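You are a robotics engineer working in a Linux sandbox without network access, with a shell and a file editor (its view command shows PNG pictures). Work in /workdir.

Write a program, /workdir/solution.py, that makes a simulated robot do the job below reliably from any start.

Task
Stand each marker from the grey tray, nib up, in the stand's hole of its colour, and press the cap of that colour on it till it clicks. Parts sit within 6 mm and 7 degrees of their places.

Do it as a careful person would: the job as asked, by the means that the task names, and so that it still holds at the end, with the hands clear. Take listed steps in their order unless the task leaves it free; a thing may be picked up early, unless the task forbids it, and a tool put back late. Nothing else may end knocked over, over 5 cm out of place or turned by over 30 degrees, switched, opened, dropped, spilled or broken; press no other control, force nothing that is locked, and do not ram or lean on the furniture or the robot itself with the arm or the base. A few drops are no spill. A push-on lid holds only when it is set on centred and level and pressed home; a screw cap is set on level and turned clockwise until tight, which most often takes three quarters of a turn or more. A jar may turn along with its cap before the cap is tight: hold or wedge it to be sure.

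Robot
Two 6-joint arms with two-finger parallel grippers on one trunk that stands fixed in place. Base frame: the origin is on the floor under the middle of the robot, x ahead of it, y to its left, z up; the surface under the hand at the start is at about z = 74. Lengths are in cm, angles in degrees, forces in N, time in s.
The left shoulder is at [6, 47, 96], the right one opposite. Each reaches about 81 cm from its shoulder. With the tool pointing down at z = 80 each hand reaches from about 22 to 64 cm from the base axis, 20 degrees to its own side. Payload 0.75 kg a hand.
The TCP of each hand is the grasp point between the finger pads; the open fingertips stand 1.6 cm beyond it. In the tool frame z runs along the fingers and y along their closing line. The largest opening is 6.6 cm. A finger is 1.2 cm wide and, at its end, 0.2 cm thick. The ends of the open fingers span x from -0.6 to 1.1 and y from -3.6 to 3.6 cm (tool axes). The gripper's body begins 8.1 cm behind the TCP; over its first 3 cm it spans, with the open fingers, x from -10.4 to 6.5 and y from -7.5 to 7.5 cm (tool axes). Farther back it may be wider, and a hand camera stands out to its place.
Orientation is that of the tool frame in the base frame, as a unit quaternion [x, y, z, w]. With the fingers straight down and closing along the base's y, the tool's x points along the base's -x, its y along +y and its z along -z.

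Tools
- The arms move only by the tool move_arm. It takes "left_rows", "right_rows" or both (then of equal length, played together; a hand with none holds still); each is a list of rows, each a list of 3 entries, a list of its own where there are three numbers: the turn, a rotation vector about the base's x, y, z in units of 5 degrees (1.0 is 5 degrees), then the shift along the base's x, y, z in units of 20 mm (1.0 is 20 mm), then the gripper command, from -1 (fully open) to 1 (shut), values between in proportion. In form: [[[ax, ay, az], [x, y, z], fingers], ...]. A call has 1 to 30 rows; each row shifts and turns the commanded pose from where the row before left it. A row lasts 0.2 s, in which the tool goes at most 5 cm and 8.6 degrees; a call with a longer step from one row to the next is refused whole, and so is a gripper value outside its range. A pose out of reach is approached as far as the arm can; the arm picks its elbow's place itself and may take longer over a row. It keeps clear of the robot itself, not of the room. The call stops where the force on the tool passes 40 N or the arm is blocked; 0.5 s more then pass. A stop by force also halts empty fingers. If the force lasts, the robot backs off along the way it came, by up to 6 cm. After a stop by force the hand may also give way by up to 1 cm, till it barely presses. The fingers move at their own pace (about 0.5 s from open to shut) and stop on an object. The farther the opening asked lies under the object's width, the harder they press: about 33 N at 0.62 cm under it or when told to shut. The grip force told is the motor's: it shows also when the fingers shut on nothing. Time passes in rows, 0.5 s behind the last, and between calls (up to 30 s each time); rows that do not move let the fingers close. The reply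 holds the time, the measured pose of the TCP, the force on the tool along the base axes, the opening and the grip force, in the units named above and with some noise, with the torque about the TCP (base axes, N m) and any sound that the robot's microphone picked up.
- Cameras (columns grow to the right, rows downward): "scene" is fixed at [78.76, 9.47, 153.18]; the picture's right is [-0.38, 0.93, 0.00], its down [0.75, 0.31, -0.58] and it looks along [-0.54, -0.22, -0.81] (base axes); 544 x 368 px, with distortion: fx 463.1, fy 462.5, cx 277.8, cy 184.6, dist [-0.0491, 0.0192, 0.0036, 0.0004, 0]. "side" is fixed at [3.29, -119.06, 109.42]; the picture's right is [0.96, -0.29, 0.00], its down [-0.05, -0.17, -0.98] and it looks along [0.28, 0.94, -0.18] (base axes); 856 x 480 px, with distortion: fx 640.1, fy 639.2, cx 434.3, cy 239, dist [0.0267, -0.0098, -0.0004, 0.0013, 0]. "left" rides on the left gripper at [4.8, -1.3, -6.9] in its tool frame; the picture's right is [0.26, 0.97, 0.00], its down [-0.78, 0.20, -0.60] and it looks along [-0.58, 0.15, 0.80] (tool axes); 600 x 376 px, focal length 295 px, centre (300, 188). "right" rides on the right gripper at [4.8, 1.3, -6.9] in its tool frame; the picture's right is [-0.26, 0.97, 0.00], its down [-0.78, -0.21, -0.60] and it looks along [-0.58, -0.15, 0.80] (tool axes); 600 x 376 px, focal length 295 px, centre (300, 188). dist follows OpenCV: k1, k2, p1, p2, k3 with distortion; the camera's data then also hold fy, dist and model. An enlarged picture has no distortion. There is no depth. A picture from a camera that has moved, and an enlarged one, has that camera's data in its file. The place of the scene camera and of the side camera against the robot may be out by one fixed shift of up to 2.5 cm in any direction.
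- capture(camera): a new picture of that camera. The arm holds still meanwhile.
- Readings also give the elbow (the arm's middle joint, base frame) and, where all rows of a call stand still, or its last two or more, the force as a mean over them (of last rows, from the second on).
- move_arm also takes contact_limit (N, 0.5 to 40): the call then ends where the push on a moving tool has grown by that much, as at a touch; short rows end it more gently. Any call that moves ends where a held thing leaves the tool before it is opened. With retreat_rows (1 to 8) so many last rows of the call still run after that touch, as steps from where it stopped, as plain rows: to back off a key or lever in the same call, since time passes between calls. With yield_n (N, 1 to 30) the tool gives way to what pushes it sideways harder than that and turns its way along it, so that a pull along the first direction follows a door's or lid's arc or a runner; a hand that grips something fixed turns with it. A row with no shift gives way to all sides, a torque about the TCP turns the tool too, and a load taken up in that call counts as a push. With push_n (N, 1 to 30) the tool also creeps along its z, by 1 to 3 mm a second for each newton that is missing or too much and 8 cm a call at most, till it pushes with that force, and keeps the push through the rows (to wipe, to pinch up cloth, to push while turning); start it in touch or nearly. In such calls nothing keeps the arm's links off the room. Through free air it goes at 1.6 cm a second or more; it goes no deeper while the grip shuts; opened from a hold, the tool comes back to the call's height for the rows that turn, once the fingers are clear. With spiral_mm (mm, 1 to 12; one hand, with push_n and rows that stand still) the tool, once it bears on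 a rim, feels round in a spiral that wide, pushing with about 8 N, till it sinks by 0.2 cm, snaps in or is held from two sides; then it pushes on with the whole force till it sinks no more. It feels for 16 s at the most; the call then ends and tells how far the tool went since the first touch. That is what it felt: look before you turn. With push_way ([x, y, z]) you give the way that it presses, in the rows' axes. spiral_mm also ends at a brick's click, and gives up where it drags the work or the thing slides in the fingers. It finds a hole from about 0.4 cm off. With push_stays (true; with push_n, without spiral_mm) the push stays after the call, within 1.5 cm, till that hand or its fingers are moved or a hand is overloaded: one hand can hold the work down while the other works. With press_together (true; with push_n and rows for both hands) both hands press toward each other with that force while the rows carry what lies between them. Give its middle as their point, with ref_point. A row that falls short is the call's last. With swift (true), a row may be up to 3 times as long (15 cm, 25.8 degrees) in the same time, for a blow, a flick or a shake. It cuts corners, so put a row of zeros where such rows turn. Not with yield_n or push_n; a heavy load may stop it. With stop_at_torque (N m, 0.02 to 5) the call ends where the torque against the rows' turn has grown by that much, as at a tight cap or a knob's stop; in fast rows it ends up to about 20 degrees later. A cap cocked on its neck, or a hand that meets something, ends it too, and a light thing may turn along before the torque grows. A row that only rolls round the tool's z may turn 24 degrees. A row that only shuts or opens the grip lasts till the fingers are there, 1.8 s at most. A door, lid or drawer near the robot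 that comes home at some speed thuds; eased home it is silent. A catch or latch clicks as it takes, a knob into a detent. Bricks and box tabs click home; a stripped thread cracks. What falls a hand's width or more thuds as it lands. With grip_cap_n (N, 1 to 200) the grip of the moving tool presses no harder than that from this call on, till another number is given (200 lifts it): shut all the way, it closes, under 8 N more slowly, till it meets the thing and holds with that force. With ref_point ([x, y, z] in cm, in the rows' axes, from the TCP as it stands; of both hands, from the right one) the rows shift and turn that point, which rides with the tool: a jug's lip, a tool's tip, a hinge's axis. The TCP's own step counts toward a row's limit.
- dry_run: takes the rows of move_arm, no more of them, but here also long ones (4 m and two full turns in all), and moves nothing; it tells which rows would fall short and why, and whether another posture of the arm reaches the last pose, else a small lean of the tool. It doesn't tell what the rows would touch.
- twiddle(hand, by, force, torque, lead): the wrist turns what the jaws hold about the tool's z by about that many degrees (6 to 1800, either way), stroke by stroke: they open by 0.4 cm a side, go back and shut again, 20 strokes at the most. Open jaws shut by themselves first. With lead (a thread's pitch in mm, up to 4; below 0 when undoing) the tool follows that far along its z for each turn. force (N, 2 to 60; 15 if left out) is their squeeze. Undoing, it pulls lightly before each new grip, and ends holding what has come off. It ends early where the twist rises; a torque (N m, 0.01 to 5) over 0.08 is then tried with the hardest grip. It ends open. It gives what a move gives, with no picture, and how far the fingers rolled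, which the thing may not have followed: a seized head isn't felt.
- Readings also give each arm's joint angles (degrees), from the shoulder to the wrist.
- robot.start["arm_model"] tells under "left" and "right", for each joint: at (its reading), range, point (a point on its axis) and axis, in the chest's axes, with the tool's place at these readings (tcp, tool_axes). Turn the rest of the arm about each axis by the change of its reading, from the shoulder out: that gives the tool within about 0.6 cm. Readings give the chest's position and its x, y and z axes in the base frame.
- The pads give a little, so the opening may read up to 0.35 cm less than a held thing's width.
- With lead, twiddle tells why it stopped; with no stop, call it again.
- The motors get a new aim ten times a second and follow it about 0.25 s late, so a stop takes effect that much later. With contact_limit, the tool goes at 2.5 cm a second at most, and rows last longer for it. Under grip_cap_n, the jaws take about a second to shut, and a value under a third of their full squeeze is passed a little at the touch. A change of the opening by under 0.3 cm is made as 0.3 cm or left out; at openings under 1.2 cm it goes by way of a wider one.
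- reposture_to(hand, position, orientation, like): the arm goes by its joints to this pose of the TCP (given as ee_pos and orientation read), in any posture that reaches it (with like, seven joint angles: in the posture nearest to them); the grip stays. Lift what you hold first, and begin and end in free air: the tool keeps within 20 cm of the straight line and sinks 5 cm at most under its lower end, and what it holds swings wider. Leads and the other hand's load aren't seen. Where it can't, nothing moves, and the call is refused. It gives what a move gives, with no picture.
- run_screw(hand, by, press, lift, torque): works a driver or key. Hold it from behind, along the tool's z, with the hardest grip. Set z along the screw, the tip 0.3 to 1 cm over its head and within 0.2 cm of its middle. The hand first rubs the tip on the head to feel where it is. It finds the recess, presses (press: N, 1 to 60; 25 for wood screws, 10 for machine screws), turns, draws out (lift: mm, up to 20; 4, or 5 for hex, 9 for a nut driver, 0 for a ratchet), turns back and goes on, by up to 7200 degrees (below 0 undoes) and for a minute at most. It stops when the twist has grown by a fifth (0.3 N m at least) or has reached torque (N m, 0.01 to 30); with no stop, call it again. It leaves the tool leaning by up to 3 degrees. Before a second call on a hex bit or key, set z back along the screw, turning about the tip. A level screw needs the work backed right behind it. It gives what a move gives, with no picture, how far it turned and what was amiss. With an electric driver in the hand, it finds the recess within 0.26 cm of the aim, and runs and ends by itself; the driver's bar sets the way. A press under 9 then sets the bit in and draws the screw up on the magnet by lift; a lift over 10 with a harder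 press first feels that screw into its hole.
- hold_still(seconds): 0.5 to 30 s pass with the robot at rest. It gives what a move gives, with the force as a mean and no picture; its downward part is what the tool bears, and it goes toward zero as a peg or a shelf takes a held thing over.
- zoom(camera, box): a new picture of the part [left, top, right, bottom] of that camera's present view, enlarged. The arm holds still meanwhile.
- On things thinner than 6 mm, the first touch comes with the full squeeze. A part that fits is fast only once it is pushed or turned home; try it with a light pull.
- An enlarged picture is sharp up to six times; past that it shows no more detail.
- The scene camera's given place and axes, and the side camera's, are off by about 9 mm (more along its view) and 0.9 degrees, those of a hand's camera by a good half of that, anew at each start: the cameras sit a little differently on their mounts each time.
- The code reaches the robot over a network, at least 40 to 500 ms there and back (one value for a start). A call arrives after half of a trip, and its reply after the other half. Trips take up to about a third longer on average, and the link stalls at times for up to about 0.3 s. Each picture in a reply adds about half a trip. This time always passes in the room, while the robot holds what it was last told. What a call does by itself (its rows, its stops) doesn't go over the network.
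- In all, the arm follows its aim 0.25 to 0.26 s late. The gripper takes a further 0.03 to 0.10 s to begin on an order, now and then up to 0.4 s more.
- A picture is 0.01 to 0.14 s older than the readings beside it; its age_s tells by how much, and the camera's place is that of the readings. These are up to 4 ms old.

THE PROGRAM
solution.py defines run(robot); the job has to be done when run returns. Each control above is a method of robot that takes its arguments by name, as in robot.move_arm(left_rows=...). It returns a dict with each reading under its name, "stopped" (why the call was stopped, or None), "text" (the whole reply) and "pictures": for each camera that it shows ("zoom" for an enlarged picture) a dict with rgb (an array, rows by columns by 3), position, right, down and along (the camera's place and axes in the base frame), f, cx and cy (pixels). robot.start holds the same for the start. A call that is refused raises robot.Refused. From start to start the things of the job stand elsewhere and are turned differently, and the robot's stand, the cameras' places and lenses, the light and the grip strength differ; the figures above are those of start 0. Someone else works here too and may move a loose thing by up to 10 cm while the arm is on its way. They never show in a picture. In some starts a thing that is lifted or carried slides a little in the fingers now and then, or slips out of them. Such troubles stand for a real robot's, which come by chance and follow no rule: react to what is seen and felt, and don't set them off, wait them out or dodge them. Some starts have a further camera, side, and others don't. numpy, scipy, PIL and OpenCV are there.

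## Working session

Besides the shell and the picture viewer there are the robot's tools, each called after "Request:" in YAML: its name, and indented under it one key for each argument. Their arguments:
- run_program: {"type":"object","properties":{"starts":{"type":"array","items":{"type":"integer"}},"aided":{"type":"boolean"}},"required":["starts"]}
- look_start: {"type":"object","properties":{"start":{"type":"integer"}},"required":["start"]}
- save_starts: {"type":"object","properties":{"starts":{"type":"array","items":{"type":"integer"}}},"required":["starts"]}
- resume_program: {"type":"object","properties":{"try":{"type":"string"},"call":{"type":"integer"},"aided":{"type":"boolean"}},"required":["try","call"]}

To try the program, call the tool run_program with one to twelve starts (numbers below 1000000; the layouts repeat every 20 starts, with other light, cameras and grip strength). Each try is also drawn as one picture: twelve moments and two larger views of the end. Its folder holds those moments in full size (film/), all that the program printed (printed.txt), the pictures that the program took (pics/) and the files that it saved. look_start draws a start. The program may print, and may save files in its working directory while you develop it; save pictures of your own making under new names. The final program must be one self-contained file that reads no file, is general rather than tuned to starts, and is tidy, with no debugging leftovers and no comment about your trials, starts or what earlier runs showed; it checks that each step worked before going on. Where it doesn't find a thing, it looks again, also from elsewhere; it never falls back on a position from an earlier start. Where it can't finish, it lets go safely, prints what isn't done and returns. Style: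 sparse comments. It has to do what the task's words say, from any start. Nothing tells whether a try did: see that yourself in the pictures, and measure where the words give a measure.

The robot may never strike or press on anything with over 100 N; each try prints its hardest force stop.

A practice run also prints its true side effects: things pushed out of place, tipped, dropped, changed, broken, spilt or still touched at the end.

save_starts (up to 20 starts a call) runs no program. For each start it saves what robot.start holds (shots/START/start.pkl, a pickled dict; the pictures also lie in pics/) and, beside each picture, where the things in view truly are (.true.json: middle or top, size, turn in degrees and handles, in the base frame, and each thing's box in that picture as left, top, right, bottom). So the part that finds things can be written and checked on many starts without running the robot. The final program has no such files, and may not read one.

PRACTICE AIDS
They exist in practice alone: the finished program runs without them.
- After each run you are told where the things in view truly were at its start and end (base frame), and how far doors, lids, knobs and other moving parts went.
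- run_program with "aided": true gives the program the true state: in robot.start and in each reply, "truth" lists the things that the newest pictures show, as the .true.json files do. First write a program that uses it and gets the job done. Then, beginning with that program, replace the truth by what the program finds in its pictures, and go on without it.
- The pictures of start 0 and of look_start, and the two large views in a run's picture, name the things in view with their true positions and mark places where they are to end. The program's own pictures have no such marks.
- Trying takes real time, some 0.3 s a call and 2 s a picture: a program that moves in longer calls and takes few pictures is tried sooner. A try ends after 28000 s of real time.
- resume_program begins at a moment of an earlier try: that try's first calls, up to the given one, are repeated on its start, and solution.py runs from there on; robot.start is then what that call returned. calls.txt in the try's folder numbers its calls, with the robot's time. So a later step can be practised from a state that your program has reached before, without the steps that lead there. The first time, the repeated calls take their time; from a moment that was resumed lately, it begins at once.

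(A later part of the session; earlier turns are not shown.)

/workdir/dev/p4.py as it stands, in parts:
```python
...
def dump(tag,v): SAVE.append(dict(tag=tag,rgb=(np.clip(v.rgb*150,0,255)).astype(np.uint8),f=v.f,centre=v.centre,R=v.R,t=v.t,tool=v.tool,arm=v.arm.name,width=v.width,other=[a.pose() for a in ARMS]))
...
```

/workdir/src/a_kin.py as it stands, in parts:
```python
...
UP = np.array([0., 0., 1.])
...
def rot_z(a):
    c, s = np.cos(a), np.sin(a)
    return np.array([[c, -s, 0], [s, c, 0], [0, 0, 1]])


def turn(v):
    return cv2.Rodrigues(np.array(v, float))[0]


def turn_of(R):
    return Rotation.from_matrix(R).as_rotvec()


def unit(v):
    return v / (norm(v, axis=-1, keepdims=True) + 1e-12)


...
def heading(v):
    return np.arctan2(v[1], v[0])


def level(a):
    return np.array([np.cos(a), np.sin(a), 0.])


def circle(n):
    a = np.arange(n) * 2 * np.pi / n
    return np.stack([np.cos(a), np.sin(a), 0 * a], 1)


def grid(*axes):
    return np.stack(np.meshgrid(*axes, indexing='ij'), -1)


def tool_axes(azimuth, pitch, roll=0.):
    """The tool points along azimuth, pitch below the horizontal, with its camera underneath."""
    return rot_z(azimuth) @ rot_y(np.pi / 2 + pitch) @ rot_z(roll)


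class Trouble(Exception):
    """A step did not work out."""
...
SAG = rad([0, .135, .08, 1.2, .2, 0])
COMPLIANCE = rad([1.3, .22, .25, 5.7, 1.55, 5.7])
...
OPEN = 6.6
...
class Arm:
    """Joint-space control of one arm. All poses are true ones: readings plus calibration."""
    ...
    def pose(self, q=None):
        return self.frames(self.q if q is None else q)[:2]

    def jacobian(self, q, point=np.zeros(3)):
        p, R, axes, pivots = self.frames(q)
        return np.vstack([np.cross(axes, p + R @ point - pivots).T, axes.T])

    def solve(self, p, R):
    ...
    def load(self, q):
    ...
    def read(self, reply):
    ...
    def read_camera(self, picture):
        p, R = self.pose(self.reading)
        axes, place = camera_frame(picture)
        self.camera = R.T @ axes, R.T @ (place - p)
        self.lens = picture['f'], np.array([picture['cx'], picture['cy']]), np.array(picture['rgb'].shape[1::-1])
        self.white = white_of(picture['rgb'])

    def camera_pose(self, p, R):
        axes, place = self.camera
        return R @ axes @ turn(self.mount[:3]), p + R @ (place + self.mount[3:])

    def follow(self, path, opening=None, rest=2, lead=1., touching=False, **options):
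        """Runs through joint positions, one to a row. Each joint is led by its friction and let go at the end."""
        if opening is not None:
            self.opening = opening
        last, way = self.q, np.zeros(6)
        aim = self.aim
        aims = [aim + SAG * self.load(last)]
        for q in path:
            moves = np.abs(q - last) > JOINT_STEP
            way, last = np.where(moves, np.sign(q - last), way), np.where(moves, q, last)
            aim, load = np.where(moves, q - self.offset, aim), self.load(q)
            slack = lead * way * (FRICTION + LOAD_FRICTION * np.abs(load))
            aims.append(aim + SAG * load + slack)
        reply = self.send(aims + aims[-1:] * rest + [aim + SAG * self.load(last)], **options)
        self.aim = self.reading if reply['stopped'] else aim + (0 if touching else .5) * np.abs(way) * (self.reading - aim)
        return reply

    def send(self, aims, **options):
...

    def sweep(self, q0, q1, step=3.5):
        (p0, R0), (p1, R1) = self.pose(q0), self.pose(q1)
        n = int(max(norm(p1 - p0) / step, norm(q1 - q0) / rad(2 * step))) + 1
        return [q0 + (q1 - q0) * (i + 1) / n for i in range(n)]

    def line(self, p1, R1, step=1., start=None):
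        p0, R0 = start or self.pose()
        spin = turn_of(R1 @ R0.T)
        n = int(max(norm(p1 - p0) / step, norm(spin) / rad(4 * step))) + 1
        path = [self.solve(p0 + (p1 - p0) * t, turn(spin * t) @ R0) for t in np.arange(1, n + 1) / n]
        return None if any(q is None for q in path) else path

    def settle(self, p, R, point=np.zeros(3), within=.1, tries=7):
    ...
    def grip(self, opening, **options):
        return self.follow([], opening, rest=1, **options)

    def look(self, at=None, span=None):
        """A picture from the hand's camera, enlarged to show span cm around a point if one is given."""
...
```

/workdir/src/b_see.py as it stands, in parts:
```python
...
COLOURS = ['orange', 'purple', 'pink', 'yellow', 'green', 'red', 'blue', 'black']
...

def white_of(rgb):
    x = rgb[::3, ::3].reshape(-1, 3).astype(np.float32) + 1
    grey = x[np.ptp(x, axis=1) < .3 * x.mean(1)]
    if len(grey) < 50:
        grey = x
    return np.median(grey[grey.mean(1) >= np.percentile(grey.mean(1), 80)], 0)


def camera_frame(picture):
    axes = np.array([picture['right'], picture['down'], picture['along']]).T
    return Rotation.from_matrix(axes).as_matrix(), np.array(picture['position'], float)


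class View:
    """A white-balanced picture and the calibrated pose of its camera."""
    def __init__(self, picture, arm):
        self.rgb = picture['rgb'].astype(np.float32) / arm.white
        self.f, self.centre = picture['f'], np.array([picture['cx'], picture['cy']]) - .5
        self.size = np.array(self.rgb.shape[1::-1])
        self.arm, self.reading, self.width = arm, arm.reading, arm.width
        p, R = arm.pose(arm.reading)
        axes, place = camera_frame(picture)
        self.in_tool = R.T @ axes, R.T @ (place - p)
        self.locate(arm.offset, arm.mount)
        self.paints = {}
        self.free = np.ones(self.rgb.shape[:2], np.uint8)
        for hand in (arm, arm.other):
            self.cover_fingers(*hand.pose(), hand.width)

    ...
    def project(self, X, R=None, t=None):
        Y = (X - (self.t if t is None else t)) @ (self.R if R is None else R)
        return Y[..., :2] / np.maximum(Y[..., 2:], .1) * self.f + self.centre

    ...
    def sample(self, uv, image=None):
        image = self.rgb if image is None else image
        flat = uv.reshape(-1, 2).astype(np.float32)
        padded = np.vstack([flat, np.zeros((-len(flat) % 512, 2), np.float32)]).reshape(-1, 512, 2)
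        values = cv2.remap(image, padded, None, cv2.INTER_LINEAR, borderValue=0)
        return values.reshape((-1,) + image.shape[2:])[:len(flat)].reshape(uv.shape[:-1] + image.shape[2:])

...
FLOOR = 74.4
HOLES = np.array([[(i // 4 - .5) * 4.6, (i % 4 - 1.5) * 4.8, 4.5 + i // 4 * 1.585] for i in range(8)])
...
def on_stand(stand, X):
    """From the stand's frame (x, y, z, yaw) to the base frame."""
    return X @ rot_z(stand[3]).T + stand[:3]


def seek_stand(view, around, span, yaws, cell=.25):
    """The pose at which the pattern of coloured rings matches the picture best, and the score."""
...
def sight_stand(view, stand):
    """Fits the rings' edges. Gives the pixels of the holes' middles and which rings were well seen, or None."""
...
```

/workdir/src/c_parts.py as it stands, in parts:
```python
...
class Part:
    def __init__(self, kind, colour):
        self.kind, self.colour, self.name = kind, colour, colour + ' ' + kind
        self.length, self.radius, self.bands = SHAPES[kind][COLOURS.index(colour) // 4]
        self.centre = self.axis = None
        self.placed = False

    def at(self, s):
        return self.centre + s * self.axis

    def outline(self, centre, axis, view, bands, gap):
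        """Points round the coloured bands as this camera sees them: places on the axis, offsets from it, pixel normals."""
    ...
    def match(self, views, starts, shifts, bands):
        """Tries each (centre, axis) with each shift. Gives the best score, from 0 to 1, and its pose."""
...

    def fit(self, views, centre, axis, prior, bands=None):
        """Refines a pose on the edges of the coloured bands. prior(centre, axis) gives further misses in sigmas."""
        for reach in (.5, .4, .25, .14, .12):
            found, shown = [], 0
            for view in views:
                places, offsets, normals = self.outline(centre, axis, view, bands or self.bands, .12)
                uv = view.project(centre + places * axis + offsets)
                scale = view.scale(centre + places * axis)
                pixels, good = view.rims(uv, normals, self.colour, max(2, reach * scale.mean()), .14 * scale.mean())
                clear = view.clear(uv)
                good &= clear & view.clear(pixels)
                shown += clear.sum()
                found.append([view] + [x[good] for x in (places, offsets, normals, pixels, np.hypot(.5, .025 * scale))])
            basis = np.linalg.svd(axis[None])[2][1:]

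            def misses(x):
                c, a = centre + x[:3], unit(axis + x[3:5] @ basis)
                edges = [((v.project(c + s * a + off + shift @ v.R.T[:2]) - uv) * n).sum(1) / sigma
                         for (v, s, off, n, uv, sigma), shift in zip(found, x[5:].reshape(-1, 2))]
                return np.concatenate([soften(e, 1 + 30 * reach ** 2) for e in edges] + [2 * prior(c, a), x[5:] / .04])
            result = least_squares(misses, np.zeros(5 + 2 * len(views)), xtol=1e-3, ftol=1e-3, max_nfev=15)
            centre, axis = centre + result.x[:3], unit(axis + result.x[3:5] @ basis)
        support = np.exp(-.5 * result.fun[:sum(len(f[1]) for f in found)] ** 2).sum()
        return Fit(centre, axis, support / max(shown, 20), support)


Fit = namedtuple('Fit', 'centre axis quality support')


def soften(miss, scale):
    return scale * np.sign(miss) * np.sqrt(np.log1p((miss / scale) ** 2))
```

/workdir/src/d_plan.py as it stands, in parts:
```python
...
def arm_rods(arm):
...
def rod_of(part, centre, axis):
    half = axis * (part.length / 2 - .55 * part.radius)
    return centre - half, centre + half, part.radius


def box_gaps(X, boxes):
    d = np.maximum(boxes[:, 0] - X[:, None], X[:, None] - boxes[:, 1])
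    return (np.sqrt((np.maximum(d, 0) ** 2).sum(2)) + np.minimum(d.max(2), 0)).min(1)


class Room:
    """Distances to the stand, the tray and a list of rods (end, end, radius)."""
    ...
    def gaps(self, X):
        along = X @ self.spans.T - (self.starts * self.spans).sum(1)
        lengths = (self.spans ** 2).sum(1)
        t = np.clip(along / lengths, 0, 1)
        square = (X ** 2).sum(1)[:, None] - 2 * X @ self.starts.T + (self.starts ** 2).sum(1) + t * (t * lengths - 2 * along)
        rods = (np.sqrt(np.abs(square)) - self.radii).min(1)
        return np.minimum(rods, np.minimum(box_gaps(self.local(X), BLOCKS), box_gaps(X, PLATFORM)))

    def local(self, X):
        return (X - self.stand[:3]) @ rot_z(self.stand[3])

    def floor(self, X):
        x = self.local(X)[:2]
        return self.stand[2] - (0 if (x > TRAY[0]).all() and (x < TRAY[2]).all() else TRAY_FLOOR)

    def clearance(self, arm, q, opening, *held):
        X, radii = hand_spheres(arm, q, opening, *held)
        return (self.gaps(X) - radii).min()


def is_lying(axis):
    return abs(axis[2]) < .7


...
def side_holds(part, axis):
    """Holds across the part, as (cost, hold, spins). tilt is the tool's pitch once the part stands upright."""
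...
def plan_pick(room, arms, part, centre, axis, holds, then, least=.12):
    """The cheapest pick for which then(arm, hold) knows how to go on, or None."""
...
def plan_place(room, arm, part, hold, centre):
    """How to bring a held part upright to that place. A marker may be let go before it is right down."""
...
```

```bash
cd /workdir && python3 - <<'E'
s=open('/workdir/src/a_kin.py').read()
a=s.index("    def sweep(self"); b=s.index("    def line(self")
s=s[:a]+'''    def sweep(self, q0, q1, step=3.):
        n = int(max(norm(self.pose(q1)[0] - self.pose(q0)[0]) / step, norm(q1 - q0) / rad(2 * step))) + 2
        return [q0 + (q1 - q0) * t * t * (3 - 2 * t) for t in np.arange(1, n + 1) / n]

'''+s[b:]
s=s.replace("""        return None if any(q is None for q in path) else path
""","""        if any(q is None for q in path):
            raise Trouble('a pose is out of reach')
        return path
""")
s=s.replace("""    def line(self, p1, R1, step=1., start=None):
        p0, R0 = start or self.pose()""","""    def line(self, p1, R1, step=1.):
        p0, R0 = self.pose()""")
s=s.replace("self.white = white_of(picture['rgb'])","self.tint = tint_of(picture['rgb'])")
s=s.replace("""    def follow(self""","""    def view_pose(self, target, R, distance):
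        \"\"\"The joint angles that show the target above the fingers from that distance, or None.\"\"\"
        axes, place = self.camera
        return self.solve(target - R @ (place + axes @ unit(np.array([0, -.3, 1])) * distance), R)

    def follow(self""")
open('/workdir/src/a_kin.py','w').write(s)
s=open('/workdir/src/b_see.py').read()
a=s.index("def white_of"); b=s.index("def camera_frame")
s=s[:a]+'''def white_of(rgb):
    x = rgb[::3, ::3].reshape(-1, 3).astype(np.float32) + 1
    grey = x[np.ptp(x, axis=1) < .3 * x.mean(1)]
    if len(grey) < 50:
        grey = x
    return np.median(grey[grey.mean(1) >= np.percentile(grey.mean(1), 80)], 0)


def tint_of(rgb):
    white = white_of(rgb)
    return white / white.mean()


'''+s[b:]
s=s.replace("self.rgb = picture['rgb'].astype(np.float32) / arm.white","self.rgb = picture['rgb'] / (arm.tint * white_of(picture['rgb']).mean())")
open('/workdir/src/b_see.py','w').write(s)
E
cat > src/e_find.py <<'E'


# ---------------------------------------------------------------- finding the parts

def shifts_in(a, b, span, step):
    offsets = np.arange(-span, span + step / 2, step)
    return grid(offsets, offsets).reshape(-1, 2) @ np.array([a, b])


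def refine_loose(part, views, room, centre, axis):
    """Fits a part that rests on the tray or the table. A cap is tried both ways round."""
    lying = is_lying(axis)
    height = room.floor(centre) + (part.radius if lying else part.length / 2)

    def prior(c, a):
        return soften(np.r_[(c[2] - height) / .08, a[2:] / .025 if lying else a[:2] / .04], 3)
    fit = part.fit(views, centre, axis, prior)
    if part.kind == 'cap':
        fit = max(part.fit(views, fit.centre, way * fit.axis, prior, (.2, .12)) for way in (1, -1))
    return fit


def find_near(part, views, room, spot, axes, span):
    """Looks for a loose part with its main band about that spot and its axis among those given."""
    starts = []
    for axis in axes:
        height = room.floor(spot) + (part.radius if is_lying(axis) else part.length / 2)
        starts.append((np.r_[spot[:2], height] - part.band_middle * axis, axis))
    score, centre, axis = part.match(views, starts, shifts_in(level(0), level(np.pi / 2), span, .25), part.bands[:2])
    return refine_loose(part, views, room, centre, axis) if score > .25 else None


def find_anywhere(part, views, room, barred):
    """Looks for a loose part on the table round the stand, except at the barred spots."""
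    plane = on_stand(room.stand, grid(np.arange(-22, 16, .25), np.arange(-50, 50, .25), [.6])[:, :, 0])
    paint = seen = 0
    for view in views:
        uv = view.project(plane)
        clear = view.clear(uv)
        paint, seen = paint + clear * view.sample(uv, view.paint(part.colour)), seen + clear
    paint = np.float32(paint / np.maximum(seen, 1))
    response = cv2.GaussianBlur(paint, None, 2) - cv2.GaussianBlur(paint, None, 9)
    response[box_gaps(room.local(plane.reshape(-1, 3)), BLOCKS[:1]).reshape(paint.shape) < 0] = 0
    for spot in barred:
        response[norm((plane - spot)[..., :2], axis=-1) < 1.5] = 0
    fits = []
    for _ in range(12):
        cell = np.unravel_index(response.argmax(), response.shape)
        if response[cell] < .2:
            break
        spot = plane[cell]
        response[norm(plane - spot, axis=-1) < 2.4] = 0
        showing = [v for v in views if v.clear(v.project(spot + circle(8) * 1.5)).mean() > .7]
        showing = sorted(showing, key=lambda v: norm(v.t - spot))[:3]
        if not showing:
            continue
        if part.kind == 'cap':
            axes, span = list(circle(24)[:12]) + [UP], 1.25
        else:
            ways = circle(180)
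            tails = spot - ways * (part.band_middle + part.length / 2 - .5)
            way = ways[sum(v.sample(v.project(tails), v.paint(part.colour)) for v in views).argmax()]
            axes, span = [rot_z(a) @ way for a in rad([-4, -2, 0, 2, 4])], .75
            showing += [v for v in views if v not in showing and v.clear(v.project(spot - 8 * way))][:2]
        fits.append(find_near(part, showing, room, spot, axes, span))
    return max((f for f in fits if f and f.quality > .45), default=None)


def find_held(part, hold, views, p, R):
    """Where a held part is now: it may have slid or swung between the fingers."""
    centre, axis, pad, closing = p + R @ hold.centre, R @ hold.axis, p + R @ [PAD_X, 0, 1], R[:, 1]
    starts = [(pad + M @ (centre - pad), M @ axis) for M in (turn(closing * a) for a in rad(np.arange(-24, 25, 3)))]
    _, start, way = part.match(views, starts, shifts_in(axis, np.cross(axis, closing), 1.2, .2), part.bands[:2])

    def prior(c, a):
        return np.r_[(c - p) @ closing / .08, a @ closing / .02, soften((c - centre) / .3, 1), soften((a - axis) / .05, 1)]
    return max(part.fit(views, c, a, prior) for c, a in ((start, way), (centre, axis)))


def find_standing(part, views, mouth, bands):
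    """Fits a marker that is expected upright in the hole with that mouth."""
    centre = mouth + (part.length / 2 - HOLE_DEPTH) * UP
    shifts = grid(*[np.arange(-.9, 1, .3)] * 2, np.arange(-.6, 2.5, .3)).reshape(-1, 3)
    _, start, _ = part.match(views, [(centre, UP)], shifts, bands[:1])

    def prior(c, a):
        return np.r_[(c + a * (mouth[2] - 1.5 - c[2]) / a[2] - mouth)[:2] / .1, a[:2] / .08]
    return part.fit(views, start, UP, prior, bands=bands)
E
python3 - <<'E'
s=open('/workdir/src/c_parts.py').read()
s=s.replace("def fit(self, views, centre, axis, prior, bands=None):","def fit(self, views, centre, axis, prior, reaches=(.5, .4, .25, .14, .12), bands=None):").replace("for reach in (.5, .4, .25, .14, .12):","for reach in reaches:")
s=s.replace("return Fit(centre, axis, support / max(shown, 20), support)","return Fit(support / max(shown, 20), centre, axis)")
s=s.replace("Fit = namedtuple('Fit', 'centre axis quality support')\n","""class Fit(namedtuple('Fit', 'quality centre axis')):
    def __gt__(self, other):
        return self.quality > other.quality
""")
s=s.replace("        self.centre = self.axis = None\n","        self.band_middle = (self.bands[0][0][0] + self.bands[0][-1][0]) / 2\n        self.centre = self.axis = None\n")
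open('/workdir/src/c_parts.py','w').write(s)
E
cat > src/f_job.py <<'E'


# ---------------------------------------------------------------- the job

ORDER = ['red', 'blue', 'green', 'black', 'purple', 'pink', 'orange', 'yellow']
# Views for the calibration: azimuth from the shoulder's bearing, pitch, roll, distance.
CALIBRATION_VIEWS = [(0, 75, 0, 25), (45, 60, -30, 22), (-15, 50, -90, 25), (15, 40, 90, 28), (60, 30, 120, 25),
                     (15, 30, -150, 28), (-45, 60, 0, 22), (45, 40, -120, 25), (20, 60, 0, 20)]


class Job:
    def __init__(self, robot):
        self.arms = left, right = [Arm(robot, 'left'), Arm(robot, 'right')]
        left.other, right.other = right, left
        self.parts = {(kind, colour): Part(kind, colour) for colour in ORDER for kind in ('marker', 'cap')}
        self.stand = np.array([50, 0, FLOOR, 0])
        self.surveys = 0
        self.barred = {part: [] for part in self.parts.values()}

    def room(self, *without, arm=None):
        """The obstacles, without those parts and, for an arm, with the other arm."""
        without += tuple(a.held[0] for a in self.arms if a.held)
        rods = [rod_of(p, p.centre, p.axis) for p in self.parts.values() if p.centre is not None and p not in without]
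        return Room(self.stand, rods + (arm_rods(arm.other) if arm else []))

    def mouth(self, colour):
        return on_stand(self.stand, HOLES[COLOURS.index(colour)])

    def goal(self, part):
        """Where the part's middle belongs."""
        marker = self.parts['marker', part.colour]
        height = marker.length / 2 - HOLE_DEPTH
        if part.kind == 'cap':
            height += marker.bands[0][-1][0] + part.length / 2
        return self.mouth(part.colour) + height * UP

    # -------- moving

    def run(self, arm, path, **options):
        reply = arm.follow(path, **options)
        if reply['stopped']:
            raise Trouble(reply['stopped'])
        return reply

    def route(self, arm, q):
        room, start = self.room(arm=arm), arm.q

        def gap(x):
            return room.clearance(arm, x, arm.width, *(arm.held or ()))
        ends = [(arm.pose(x)[0], gap(x)) for x in (start, q)]

        def is_free(x):
            p = arm.pose(x)[0]
            return gap(x) > min(2, *(g - .15 + .2 * norm(p - end) for end, g in ends))
        back = rad([0, -9, 0, 0, 0, 0])
        ways = [[start - 0 + i * back, q + j * back] for i, j in sorted(itertools.product(range(4), repeat=2), key=sum)]
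        ways += [[start + i * back, self.home(arm), q + i * back] for i in range(3)]
        for way in ways:
            legs = [(a, b) for a, b in zip([start] + way, way + [q]) if norm(a - b) > 0]
            if all(is_free(x) for a, b in legs for x in arm.sweep(a, b, 1.5)):
                return [x for a, b in legs for x in arm.sweep(a, b)]
        return None

    def travel(self, arm, q):
        path = self.route(arm, q)
        if path is None:
            raise Trouble('no free way for the %s arm' % arm.name)
        self.run(arm, path)

    def home(self, arm):
        return arm.solve(np.array([28, 42. * arm.side, 100]), tool_axes(0, rad(80)))

    def park(self, arm):
        if norm(arm.q - self.home(arm)) > .1:
            self.travel(arm, self.home(arm))

    def look_from(self, arm, target, poses, *without):
        """Brings the camera to the first of these (tool axes, distance) that is free and shows the target."""
        room, scene = self.room(arm=arm), self.room(*without)
        for R, distance in poses:
            q = arm.view_pose(target, R, distance)
            if q is None or room.clearance(arm, q, arm.width) < 2.5:
                continue
            eye = arm.camera_pose(*arm.pose(q))[1]
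            sight = np.linspace(target + 3 * unit(eye - target), eye, 30)
            path = self.route(arm, q) if scene.gaps(sight).min() > .7 else None
            if path:
                self.run(arm, path)
                return True
        return False

    # -------- getting to know the table

    def locate_stand(self):
        for arm in self.arms:
            self.park(arm)
        for y, arm in itertools.product((0, 14, -14), self.arms):
            target = np.array([50, y * arm.side, FLOOR + 8])
            self.park(arm.other)
            self.look_from(arm, target, [(tool_axes(heading(target - arm.shoulder), rad(65)), 30)])
            score, stand = seek_stand(arm.look(), self.stand, 28, rad(np.arange(-30, 31, 3)))
            if score > 3.5:
                self.stand = stand
                return
        raise Trouble('the stand was not found')

    def calibrate(self):
        sightings = []
        for arm in self.arms:
            self.park(arm.other)
            count = 0
            for attempt, (azimuth, pitch, roll, distance) in enumerate(CALIBRATION_VIEWS * 2):
                again = attempt // len(CALIBRATION_VIEWS)
                if again and count >= 8:
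                    break
                target = self.stand[:3] + 6 * UP
                R = tool_axes(heading(target - arm.shoulder) - arm.side * rad(azimuth), rad(pitch + 10 * again), -arm.side * rad(roll))
                if not self.look_from(arm, target, [(R, distance), (R, distance + 4)]):
                    continue
                view = arm.look()
                _, guess = seek_stand(view, self.stand, 5, self.stand[3] + rad(np.arange(-8, 9, 2)))
                sighting = guess is not None and sight_stand(view, guess)
                if sighting:
                    count += 1
                    sightings.append((view, *sighting))
                    self.stand, _ = calibrate(self.arms, self.stand, sightings)
            if count < 5:
                raise Trouble('the %s arm could not be calibrated' % arm.name)

    def survey(self):
        """Looks the table over, each time from a little elsewhere, and finds all loose parts."""
        swing = [0, 25, -25][self.surveys % 3]
        self.surveys += 1
        views = []
        for arm in sorted(self.arms, key=lambda a: -norm(a.q - self.home(a))):
            self.park(arm.other)
            for x, y in [(-14, 6), (-2, 14), (-2, 31), (-14, 29)]:
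                target = on_stand(self.stand, np.array([x, arm.side * y, 1]))
                poses = [(tool_axes(self.stand[3] - arm.side * rad(azimuth + swing), rad(pitch)), 29)
                         for pitch in (100, 88, 76, 64) for azimuth in (0, 25, 50)]
                if self.look_from(arm, target, poses, *self.parts.values()):
                    views.append(arm.look())
        room = self.room()
        for part in self.parts.values():
            if not part.placed:
                fit = find_anywhere(part, views, room, self.barred[part])
                part.centre, part.axis = (fit.centre, fit.axis) if fit else (None, None)

    # -------- picking

    def direct_pick(self, part, centre, axis):
        room = self.room(part)
        at_stand = self.room(part, *[p for p in [self.parts['marker', part.colour]]])
        return plan_pick(room, self.arms, part, centre, axis, side_holds(part, axis),
                         lambda arm, hold: plan_place(at_stand, arm, part, hold, self.goal(part)))

    def hover(self, part, move):
        """Goes to where the hand's camera shows the part between the open fingers."""
        arm, p, R = move.arm, move.p, move.R
        self.park(arm.other)
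        room, inward = self.room(arm=arm), level(heading(arm.shoulder - p))
        for offset in (-7 * R[:, 2], 7 * UP, 7 * UP + 2 * inward, 4.5 * UP, 11 * UP + 3 * inward):
            for opening in (OPEN, 4.6, move.hold.opening):
                q = arm.solve(p + offset, R)
                if q is not None and room.clearance(arm, q, opening) > .6:
                    if arm.width > opening + .2:
                        arm.grip(opening)
                    self.travel(arm, q)
                    if arm.width < opening - .2:
                        arm.grip(opening)
                    return
        raise Trouble('no room above the ' + part.name)

    def pick(self, part, planner):
        """Plans a pick, checks the part from close by and plans again until both agree, then takes it."""
        move = planner()
        for _ in range(4):
            if move is None:
                return None
            arm, before = move.arm, (part.centre, part.axis)
            self.hover(part, move)
            view = arm.look(part.centre, part.length + 3)
            axes = [rot_z(a) @ part.axis for a in rad([0, -8, 8] if part.kind == 'cap' else [0])]
            fit = find_near(part, [view], self.room(), part.at(part.band_middle), axes, .75)
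            if not fit or fit.quality < .5:
                part.centre = None
                raise Trouble('the %s is not where it was' % part.name)
            part.centre, part.axis = fit.centre, fit.axis
            move = planner()
            if move and move.arm is arm and norm(turn_of(move.R @ arm.pose()[1].T)) < rad(25):
                return self.take(part, move)
        raise Trouble('no steady view of the ' + part.name)

    def take(self, part, move):
        arm, hold, p, R = move.arm, move.hold, move.p, move.R
        tip = np.array([PAD_X, 0, TIP])
        near = p + 1.5 * unit(UP - R[:, 2])
        arm.grip(hold.opening)
        self.run(arm, arm.line(near, R, .9))
        arm.settle(near, R, tip, .13)
        self.run(arm, arm.line(p, R, .4))
        arm.settle(p, R, tip, .12, 3)
        p0, R0 = arm.pose()
        if (p0 + R0 @ tip - p - R @ tip)[2] > .3:
            self.run(arm, arm.line(p + 4 * UP, R))
            raise Trouble('the fingers did not get round the ' + part.name)
        arm.grip(0)
        p0, R0 = arm.pose()
        width = part.length if abs(hold.axis[1]) > .5 else 2 * part.radius
        if not width - .55 < arm.width < width + .25:
            arm.grip(hold.opening)
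            self.run(arm, arm.line(p + 4 * UP, R))
            raise Trouble('the fingers missed the ' + part.name)
        centre, axis = (part.centre - p0) @ R0, part.axis @ R0
        if abs(hold.axis[1]) < .5:
            axis = unit(axis * [1, 0, 1])
        arm.held = part, Hold(centre * [1, 0, 1], axis if abs(hold.axis[1]) < .5 else hold.axis, hold.opening)
        self.run(arm, arm.line(p0 + 4 * UP, R0, .8))
        return arm

    # -------- placing

    def watch(self, arm, target, *without):
        """Brings the other arm's camera to where it sees the target from the side of the holding fingers."""
        azimuth = heading(arm.pose()[1][:, 2])
        poses = [(tool_axes(azimuth + arm.side * rad(angle), rad(pitch)), distance)
                 for distance in (27, 33) for pitch in (45, 35, 58) for angle in (70, 55, 85, 100, 42)]
        if not self.look_from(arm.other, target, poses, *without):
            raise Trouble('no view of the stand')

    def measure_hold(self, arm, views):
        part, hold = arm.held
        p, R = arm.pose()
        fit = find_held(part, hold, views, p, R)
        if fit.quality < .3:
            raise Trouble('the %s does not show in the hand' % part.name)
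        arm.held = part, hold._replace(centre=(fit.centre - p) @ R, axis=fit.axis @ R)

    def aligned(self, arm, end, axis=UP):
        """The tool's pose, turned as little as can be, with the held part's lower end there."""
        part, hold = arm.held
        R = arm.pose()[1]
        R = turn(np.cross(R @ hold.axis, axis)) @ R
        R = turn(np.cross(R @ hold.axis, axis)) @ R
        return end - R @ (hold.centre - hold.axis * part.length / 2), R

    def bring(self, arm, end, step=.6, within=None):
        part, hold = arm.held
        p, R = self.aligned(arm, end)
        self.run(arm, arm.line(p, R, step))
        foot = hold.centre - hold.axis * part.length / 2
        if within:
            arm.settle(p, R, foot, within)
        p, R = arm.pose()
        return p + R @ foot - end

    def let_go(self, arm, opening):
        arm.held = None
        arm.grip(opening)
        p, R = arm.pose()
        back = -level(heading(R[:, 2]))
        self.run(arm, arm.line(p + 3 * back + 2.5 * UP, R, .8))

    def stand_marker(self, marker):
        arm = self.pick(marker, lambda: self.direct_pick(marker, marker.centre, marker.axis))
        if not arm:
            raise Trouble('no way to take the ' + marker.name)
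        mouth, hold = self.mouth(marker.colour), arm.held[1]
        move = plan_place(self.room(), arm, marker, hold, self.goal(marker))
        depth = mouth[2] - (move.p + move.R @ hold.centre)[2] + marker.length / 2
        self.travel(arm, arm.solve(move.p + (depth + 1.5) * UP, move.R))
        self.watch(arm, mouth + 6 * UP)
        for _ in range(3):
            self.measure_hold(arm, [arm.other.look(mouth + 7 * UP, 19), arm.look()])
            p0 = arm.pose()[0]
            self.bring(arm, mouth + .5 * UP, within=.1)
            if norm((arm.pose()[0] - p0)[:2]) < .5:
                break
        if self.bring(arm, mouth - 1.2 * UP, .35)[2] > .6:
            raise Trouble('the %s does not go in' % marker.name)
        self.bring(arm, mouth - (depth - .2) * UP)
        self.let_go(arm, 2 * marker.radius + 1)
        fit = find_standing(marker, [arm.other.look(mouth + 5 * UP, 14), arm.look()], mouth, marker.bands[::2])
        marker.centre, marker.axis, marker.placed = fit.centre, fit.axis, True

    def cap_marker(self, cap):
        marker = self.parts['marker', cap.colour]
        arm = self.pick(cap, lambda: self.direct_pick(cap, cap.centre, cap.axis))
        if not arm:
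            raise Trouble('no way to take the ' + cap.name)
        mouth, goal = self.mouth(cap.colour), self.goal(cap)
        move = plan_place(self.room(marker), arm, cap, arm.held[1], goal)
        self.travel(arm, arm.solve(move.p + 4 * UP, move.R))
        self.watch(arm, marker.at(marker.length / 2), marker)
        for _ in range(3):
            views = [a.look(marker.at(marker.length / 2), span) for a, span in ((arm.other, 10), (arm, 9))]
            self.measure_hold(arm, views)
            fit = find_standing(marker, views, mouth, marker.bands[::2])
            marker.centre, marker.axis = fit.centre, fit.axis
            p0 = arm.pose()[0]
            self.bring(arm, marker.at(marker.length / 2) + .4 * UP, within=.09)
            if norm((arm.pose()[0] - p0)[:2]) < .4:
                break
        self.press(arm, marker, cap)
        self.let_go(arm, 2 * cap.radius + 1)
        cap.centre, cap.axis, cap.placed = goal, UP, True
E
cat > dev/hook.py <<'E'


# ================= development hooks
import pickle, time, traceback
np.set_printoptions(precision=2, suppress=True, linewidth=190)
LOG = []; OUT = open('log.txt', 'w'); STATE = dict(n=0, t=0, truth={}, k=0)
def note(*a):
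    print(f"[{STATE['n']} {STATE['t']:.0f}s]", *a, file=OUT, flush=True)
class Proxy:
    def __init__(s, r): s.r = r; s.start = r.start; s.Refused = r.Refused; s.take(r.start)
    def take(s, rep):
        for t in rep.get('truth') or []: STATE['truth'][t['name']] = t
    def __getattr__(s, name):
        def call(**k):
            rep = getattr(s.r, name)(**k); STATE['n'] += 1; STATE['t'] = rep.get('time', STATE['t']); s.take(rep)
            extra = {x: rep[x] for x in rep if x not in ('pictures', 'text', 'truth', 'stopped', 'time') and not x.startswith(('left_', 'right_', 'chest'))}
            if rep.get('stopped') or extra: note(name, rep.get('stopped'), extra)
            if name == 'move_arm': LOG.append(dict(n=STATE['n'], call=k, rep={x: rep[x] for x in rep if x not in ('pictures', 'truth')}))
            return rep
        return call
def true_pose(part):
    for n, t in STATE['truth'].items():
        w = n.split()
        if w[0] == part.colour and w[-1] == part.kind: return t
def overlay(tag, part, fit, views, bands=None):
    ims = []
    for v in views[:3]:
        im = np.clip(v.rgb[..., ::-1] * 200, 0, 255).astype(np.uint8).copy()
        e = cv2.morphologyEx(v.free, cv2.MORPH_GRADIENT, np.ones((2, 2), np.uint8)); im[e > 0] = (0, 160, 255)
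        if fit:
            s, o, n = part.outline(fit.centre, fit.axis, v, bands or part.bands, .15)
            for u in np.clip(v.project(fit.centre + s * fit.axis + o), -999, 999): cv2.circle(im, (int(u[0] * 8), int(u[1] * 8)), 7, (255, 255, 0), -1, cv2.LINE_AA, 3)
        ims.append(im)
    STATE['k'] += 1
    cv2.imwrite(f"o{STATE['n']:04d}_{tag}_{part.colour}_{part.kind}.jpg", np.hstack(ims))
def report(tag, part, fit):
    t = true_pose(part)
    if not fit: return note(tag, part.name, 'NONE', t and t['centre'])
    s = f"q {fit.quality:.2f} c {fit.centre} yaw {deg(heading(fit.axis)):.0f} tilt {deg(np.arccos(np.clip(fit.axis[2], -1, 1))):.1f}"
    if t: s += f" | err {fit.centre - t['centre']} tyaw {t['yaw']} ttilt {t.get('tilt')}"
    note(tag, part.name, s)
def keep(tag, part, views, *args):
    pickle.dump((tag, part.kind, part.colour, [{k: (np.clip(x * 150, 0, 255).astype(np.uint8) if k == 'rgb' else x) for k, x in v.__dict__.items() if k not in ('arm', 'paints')} for v in views], args, true_pose(part)), open(f"v{STATE['n']:04d}_{tag}_{part.colour}_{part.kind}.pkl", 'wb'))
_any, _near, _held, _standing, _cal = find_anywhere, find_near, find_held, find_standing, calibrate
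def find_anywhere(part, views, room, *a):
    if STATE.get('sv') != STATE['n']:
        STATE['sv'] = STATE['n']
        if KEEP: pickle.dump(([{k: (np.clip(x * 150, 0, 255).astype(np.uint8) if k == 'rgb' else x) for k, x in v.__dict__.items() if k not in ('arm', 'paints')} for v in views], room.stand, dict(STATE['truth'])), open(f"s{STATE['n']:04d}.pkl", 'wb'))
    STATE['quiet'] = True; f = _any(part, views, room, *a); STATE['quiet'] = False; report('survey', part, f); return f
def find_near(part, views, *a):
    f = _near(part, views, *a)
    if not STATE.get('quiet'): report('near', part, f); overlay('near', part, f, views)
    return f
def find_held(part, hold, views, p, R):
    f = _held(part, hold, views, p, R); report('held', part, f); note('   slid', (f.centre - p) @ R - hold.centre, deg(np.cross(hold.axis, f.axis @ R))); overlay('held', part, f, views)
    if KEEP: keep('held', part, views, tuple(hold), p, R)
    return f
def find_standing(part, views, mouth, *a):
    f = _standing(part, views, mouth, *a); report('standing', part, f); note('   foot', f.centre - f.axis * part.length / 2 - mouth); overlay('stand', part, f, views, part.bands[::2])
    if KEEP: keep('standing', part, views, mouth)
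    return f
def calibrate(arms, stand, sightings):
    r = _cal(arms, stand, sightings); STATE['cal'] = (len(sightings), r[0], round(r[1], 2), [(deg(a.offset), deg(a.mount[:3]), a.mount[3:]) for a in arms]); return r
_settle = Arm.settle
def settle(s, p, R, point=np.zeros(3), *a, **k):
    n = STATE['n']; r = _settle(s, p, R, point, *a, **k); p0, R0 = s.pose()
    note('settle', STATE['n'] - n, p0 + R0 @ point - p - R @ point, round(deg(norm(turn_of(R @ R0.T))), 2)); return r
Arm.settle = settle
def traced(name, show=lambda *a: ''):
    f = getattr(Job, name)
    def g(s, *a, **k):
        note('>', name, show(s, *a))
        try: return f(s, *a, **k)
        except Trouble as e: note('!', name, e); raise
    setattr(Job, name, g)
def about(m):
    h = m.hold
    return f"{m.arm.name} cost {m.cost:.1f} open {h.opening:.2f} c {h.centre} " + ('end' if abs(h.axis[1]) > .5 else f"tilt {deg(np.arcsin(-h.axis[2])):.0f}{' flip' if h.axis[0] > 0 else ''}") + f" q {deg(m.arm.solve(m.p, m.R)).round()}"
traced('take', lambda s, part, m: part.name + ' ' + about(m))
traced('let_go', lambda s, arm, *a: f"{arm.width} {arm.pose()[0]} {deg(arm.q).round()}")
traced('survey', lambda s, *a: STATE.get('cal') if not s.surveys else '')
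KEEP = True
E
cat > dev/t1.py <<'E'
def press(self, arm, marker, cap):
    seat = marker.at(marker.bands[0][-1][0])
    hold = arm.held[1]; foot = hold.centre - hold.axis * cap.length / 2
    for h in (1.2, .6, 0.):
        note('bring', h, self.bring(arm, seat + h * UP, .3), arm.force); 
    p, R = self.aligned(arm, seat); q = arm.solve(p, R)
    J = arm.jacobian(q, foot); aim0 = arm.aim.copy()
    for F in (4, 8, 12, 16, 20, 25, 30, 0):
        dq = COMPLIANCE * (J[:3].T @ (-F * UP)) / 100
        a0 = arm.aim; a1 = aim0 + dq; sag = SAG * arm.load(q)
        rep = arm.send([a0 + sag + (a1 - a0) * t for t in (0, .33, .66, 1, 1, 1)]); arm.aim = a1
        p0, R0 = arm.pose()
        note('F', F, 'foot', p0 + R0 @ foot - seat, 'rot', deg(turn_of(R0 @ R.T)), 'force', arm.force, 'dev', deg(a1 - arm.reading), 'tau', arm.jacobian(arm.q).T @ np.r_[arm.force / 100, rep[arm.name + '_torque']], arm.width)
        if F in (4, 16, 30): arm.other.look(seat, 7)
        if rep['stopped']: arm.aim = arm.reading; break
    note(rep['text'])
Job.press = press
def run(robot):
    job = Job(Proxy(robot))
    try:
        job.locate_stand(); job.calibrate(); job.survey()
        for c in ('red', 'black'):
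            job.stand_marker(job.parts['marker', c]); job.cap_marker(job.parts['cap', c])
    except Exception:
        traceback.print_exc(file=OUT); print(traceback.format_exc()[-400:])
    pickle.dump(LOG, open('log.pkl', 'wb')); OUT.close()
E
cat > mk.sh <<'E'
#!/bin/bash
cat src/[a-z]_*.py "$@" > solution.py && python3 -m py_compile solution.py
E
chmod +x mk.sh; ./mk.sh dev/hook.py dev/t1.py
```

```text
(no output)
```

Request:
run_program:
  starts: [0]
  aided: true

```text
start 0: the program ran to its end; ended at 212 s after 85 calls; force stops 0; side effects: none; picture: runs/007_start0/film.png
truly, at the start (base frame, cm): yellow sketch marker middle [42.2, 7.5, 75.1], turned -90.0 degrees; pink sketch marker middle [42.2, -20.5, 75.1], turned -90.0 degrees; purple sketch marker middle [42.2, 16.5, 75.1], turned -90.0 degrees; orange sketch marker middle [42.2, -29.5, 75.1], turned -90.0 degrees; black whiteboard marker middle [41.5, 12.0, 75.2], turned -90.0 degrees; blue whiteboard marker middle [41.5, -34.0, 75.2], turned -90.0 degrees; red whiteboard marker middle [41.5, 21.0, 75.2], turned -90.0 degrees; green whiteboard marker middle [41.5, -25.0, 75.2], turned -90.0 degrees; black cap middle [51.3, -25.6, 75.2], turned -107.0 degrees; blue cap middle [32.0, -10.7, 74.8], turned 111.0 degrees; red cap middle [40.5, -10.5, 75.2], turned 140.0 degrees; green cap middle [51.2, 6.9, 75.2], turned 95.0 degrees; yellow cap middle [32.6, -7.3, 74.7], turned 83.0 degrees; pink cap middle [39.8, -39.3, 74.7], turned -6.0 degrees; purple cap middle [36.6, -7.3, 75.1], turned 140.0 degrees; orange cap middle [42.8, -6.1, 75.1], turned 124.0 degrees
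truly, at the end (base frame, cm): yellow sketch marker middle [42.2, 7.5, 75.1], turned -90.0 degrees; pink sketch marker middle [42.2, -20.5, 75.1], turned -90.0 degrees; purple sketch marker middle [42.2, 16.5, 75.1], turned -90.0 degrees; orange sketch marker middle [42.2, -29.5, 75.1], turned -90.0 degrees; black whiteboard marker middle [41.5, 12.0, 75.2], turned -90.0 degrees; blue whiteboard marker middle [41.5, -34.0, 75.2], turned -90.0 degrees; red whiteboard marker middle [51.9, -8.8, 82.4], turned -119.0 degrees; green whiteboard marker middle [41.5, -25.0, 75.2], turned -90.0 degrees; black cap middle [51.3, -25.6, 75.2], turned -107.0 degrees; blue cap middle [32.0, -10.7, 74.8], turned 111.0 degrees; red cap middle [40.5, -10.5, 75.2], turned 140.0 degrees; green cap middle [51.2, 6.9, 75.2], turned 95.0 degrees; yellow cap middle [32.6, -7.3, 74.7], turned 83.0 degrees; pink cap middle [39.8, -39.3, 74.7], turned -6.0 degrees; purple cap middle [36.6, -7.3, 75.1], turned 140.0 degrees; orange cap middle [42.8, -6.1, 75.1], turned 124.0 degrees
over(part, move)
    ~~~~~~~~~~^^^^^^^^^^^^
  File "solution.py", line 1017, in hover
    self.park(arm.other)
    ~~~~~~~~~^^^^^^^^^^^
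  File "solution.py", line 932, in park
    self.travel(arm, self.home(arm))
    ~~~~~~~~~~~^^^^^^^^^^^^^^^^^^^^^
  File "solution.py", line 924, in travel
    raise Trouble('no free way for the %s arm' % arm.name)
<run_path>.Trouble: no free way for the left arm
```

```bash
cd /workdir && cut -c1-230 runs/007_start0/log.txt | head -45; ls runs/007_start0/*.jpg; wc -l src/*.py; cd runs/007_start0; python3 -c "
import cv2,glob,numpy as np
I=[cv2.imread(f) for f in sorted(glob.glob('o*.jpg'))]
I=[np.pad(i,((0,0),(0,1200-i.shape[1]),(0,0))) for i in I]
cv2.imwrite('../../view/a.png',np.vstack(I))"
```

```text
[1 5s] move_arm None {"left joints allow a turn about the tool's z of": [190.0, -160.0]}
[2 8s] move_arm None {"right joints allow a turn about the tool's z of": [160.0, -190.0]}
[3 12s] move_arm None {"left joints allow a turn about the tool's z of": [170.0, -170.0]}
[4 12s] capture None {'taken': ''}
[5 16s] move_arm None {"left joints allow a turn about the tool's z of": [170.0, -170.0]}
[6 16s] capture None {'taken': ''}
[7 21s] move_arm None {"left joints allow a turn about the tool's z of": [80.0, -260.0]}
[8 21s] capture None {'taken': ''}
[9 26s] move_arm None {"left joints allow a turn about the tool's z of": [120.0, -220.0]}
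[10 26s] capture None {'taken': ''}
[11 30s] move_arm None {"left joints allow a turn about the tool's z of": [160.0, -180.0]}
[12 34s] move_arm None {"left joints allow a turn about the tool's z of": [200.0, -150.0]}
[13 34s] capture None {'taken': ''}
[14 41s] move_arm None {"left joints allow a turn about the tool's z of": [270.0, -80.0]}
[15 41s] capture None {'taken': ''}
[16 45s] move_arm None {"left joints allow a turn about the tool's z of": [250.0, -90.0]}
[17 50s] move_arm None {"left joints allow a turn about the tool's z of": [240.0, -110.0]}
[18 50s] capture None {'taken': ''}
[19 54s] move_arm None {"left joints allow a turn about the tool's z of": [290.0, -60.0]}
[20 59s] move_arm None {"left joints allow a turn about the tool's z of": [330.0, -10.0]}
[21 59s] capture None {'taken': ''}
[22 64s] move_arm None {"left joints allow a turn about the tool's z of": [230.0, -120.0]}
[23 70s] move_arm None {"left joints allow a turn about the tool's z of": [140.0, -200.0]}
[24 70s] capture None {'taken': ''}
[25 76s] move_arm None {"left joints allow a turn about the tool's z of": [190.0, -150.0]}
[26 80s] move_arm None {"right joints allow a turn about the tool's z of": [170.0, -170.0]}
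[27 80s] capture None {'taken': ''}
[28 86s] move_arm None {"right joints allow a turn about the tool's z of": [280.0, -70.0]}
[29 86s] capture None {'taken': ''}
[30 91s] move_arm None {"right joints allow a turn about the tool's z of": [210.0, -130.0]}
[31 91s] capture None {'taken': ''}
[32 95s] move_arm None {"right joints allow a turn about the tool's z of": [190.0, -150.0]}
[33 100s] move_arm None {"right joints allow a turn about the tool's z of": [180.0, -170.0]}
[34 100s] capture None {'taken': ''}
[35 104s] move_arm None {"right joints allow a turn about the tool's z of": [170.0, -180.0]}
[36 104s] capture None {'taken': ''}
[37 111s] move_arm None {"right joints allow a turn about the tool's z of": [90.0, -250.0]}
[38 111s] capture None {'taken': ''}
[39 116s] move_arm None {"right joints allow a turn about the tool's z of": [90.0, -250.0]}
[40 120s] move_arm None {"right joints allow a turn about the tool's z of": [90.0, -250.0]}
[41 120s] capture None {'taken': ''}
[42 124s] move_arm None {"right joints allow a turn about the tool's z of": [60.0, -280.0]}
[43 128s] move_arm None {"right joints allow a turn about the tool's z of": [30.0, -310.0]}
[44 128s] capture None {'taken': ''}
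[45 134s] move_arm None {"right joints allow a turn about the tool's z of": [130.0, -210.0]}
runs/007_start0/o0066_near_red_marker.jpg
runs/007_start0/o0076_held_red_marker.jpg
runs/007_start0/o0085_stand_red_marker.jpg
  254 src/a_kin.py
  223 src/b_see.py
  105 src/c_parts.py
  187 src/d_plan.py
   88 src/e_find.py
  306 src/f_job.py
 1163 total
```

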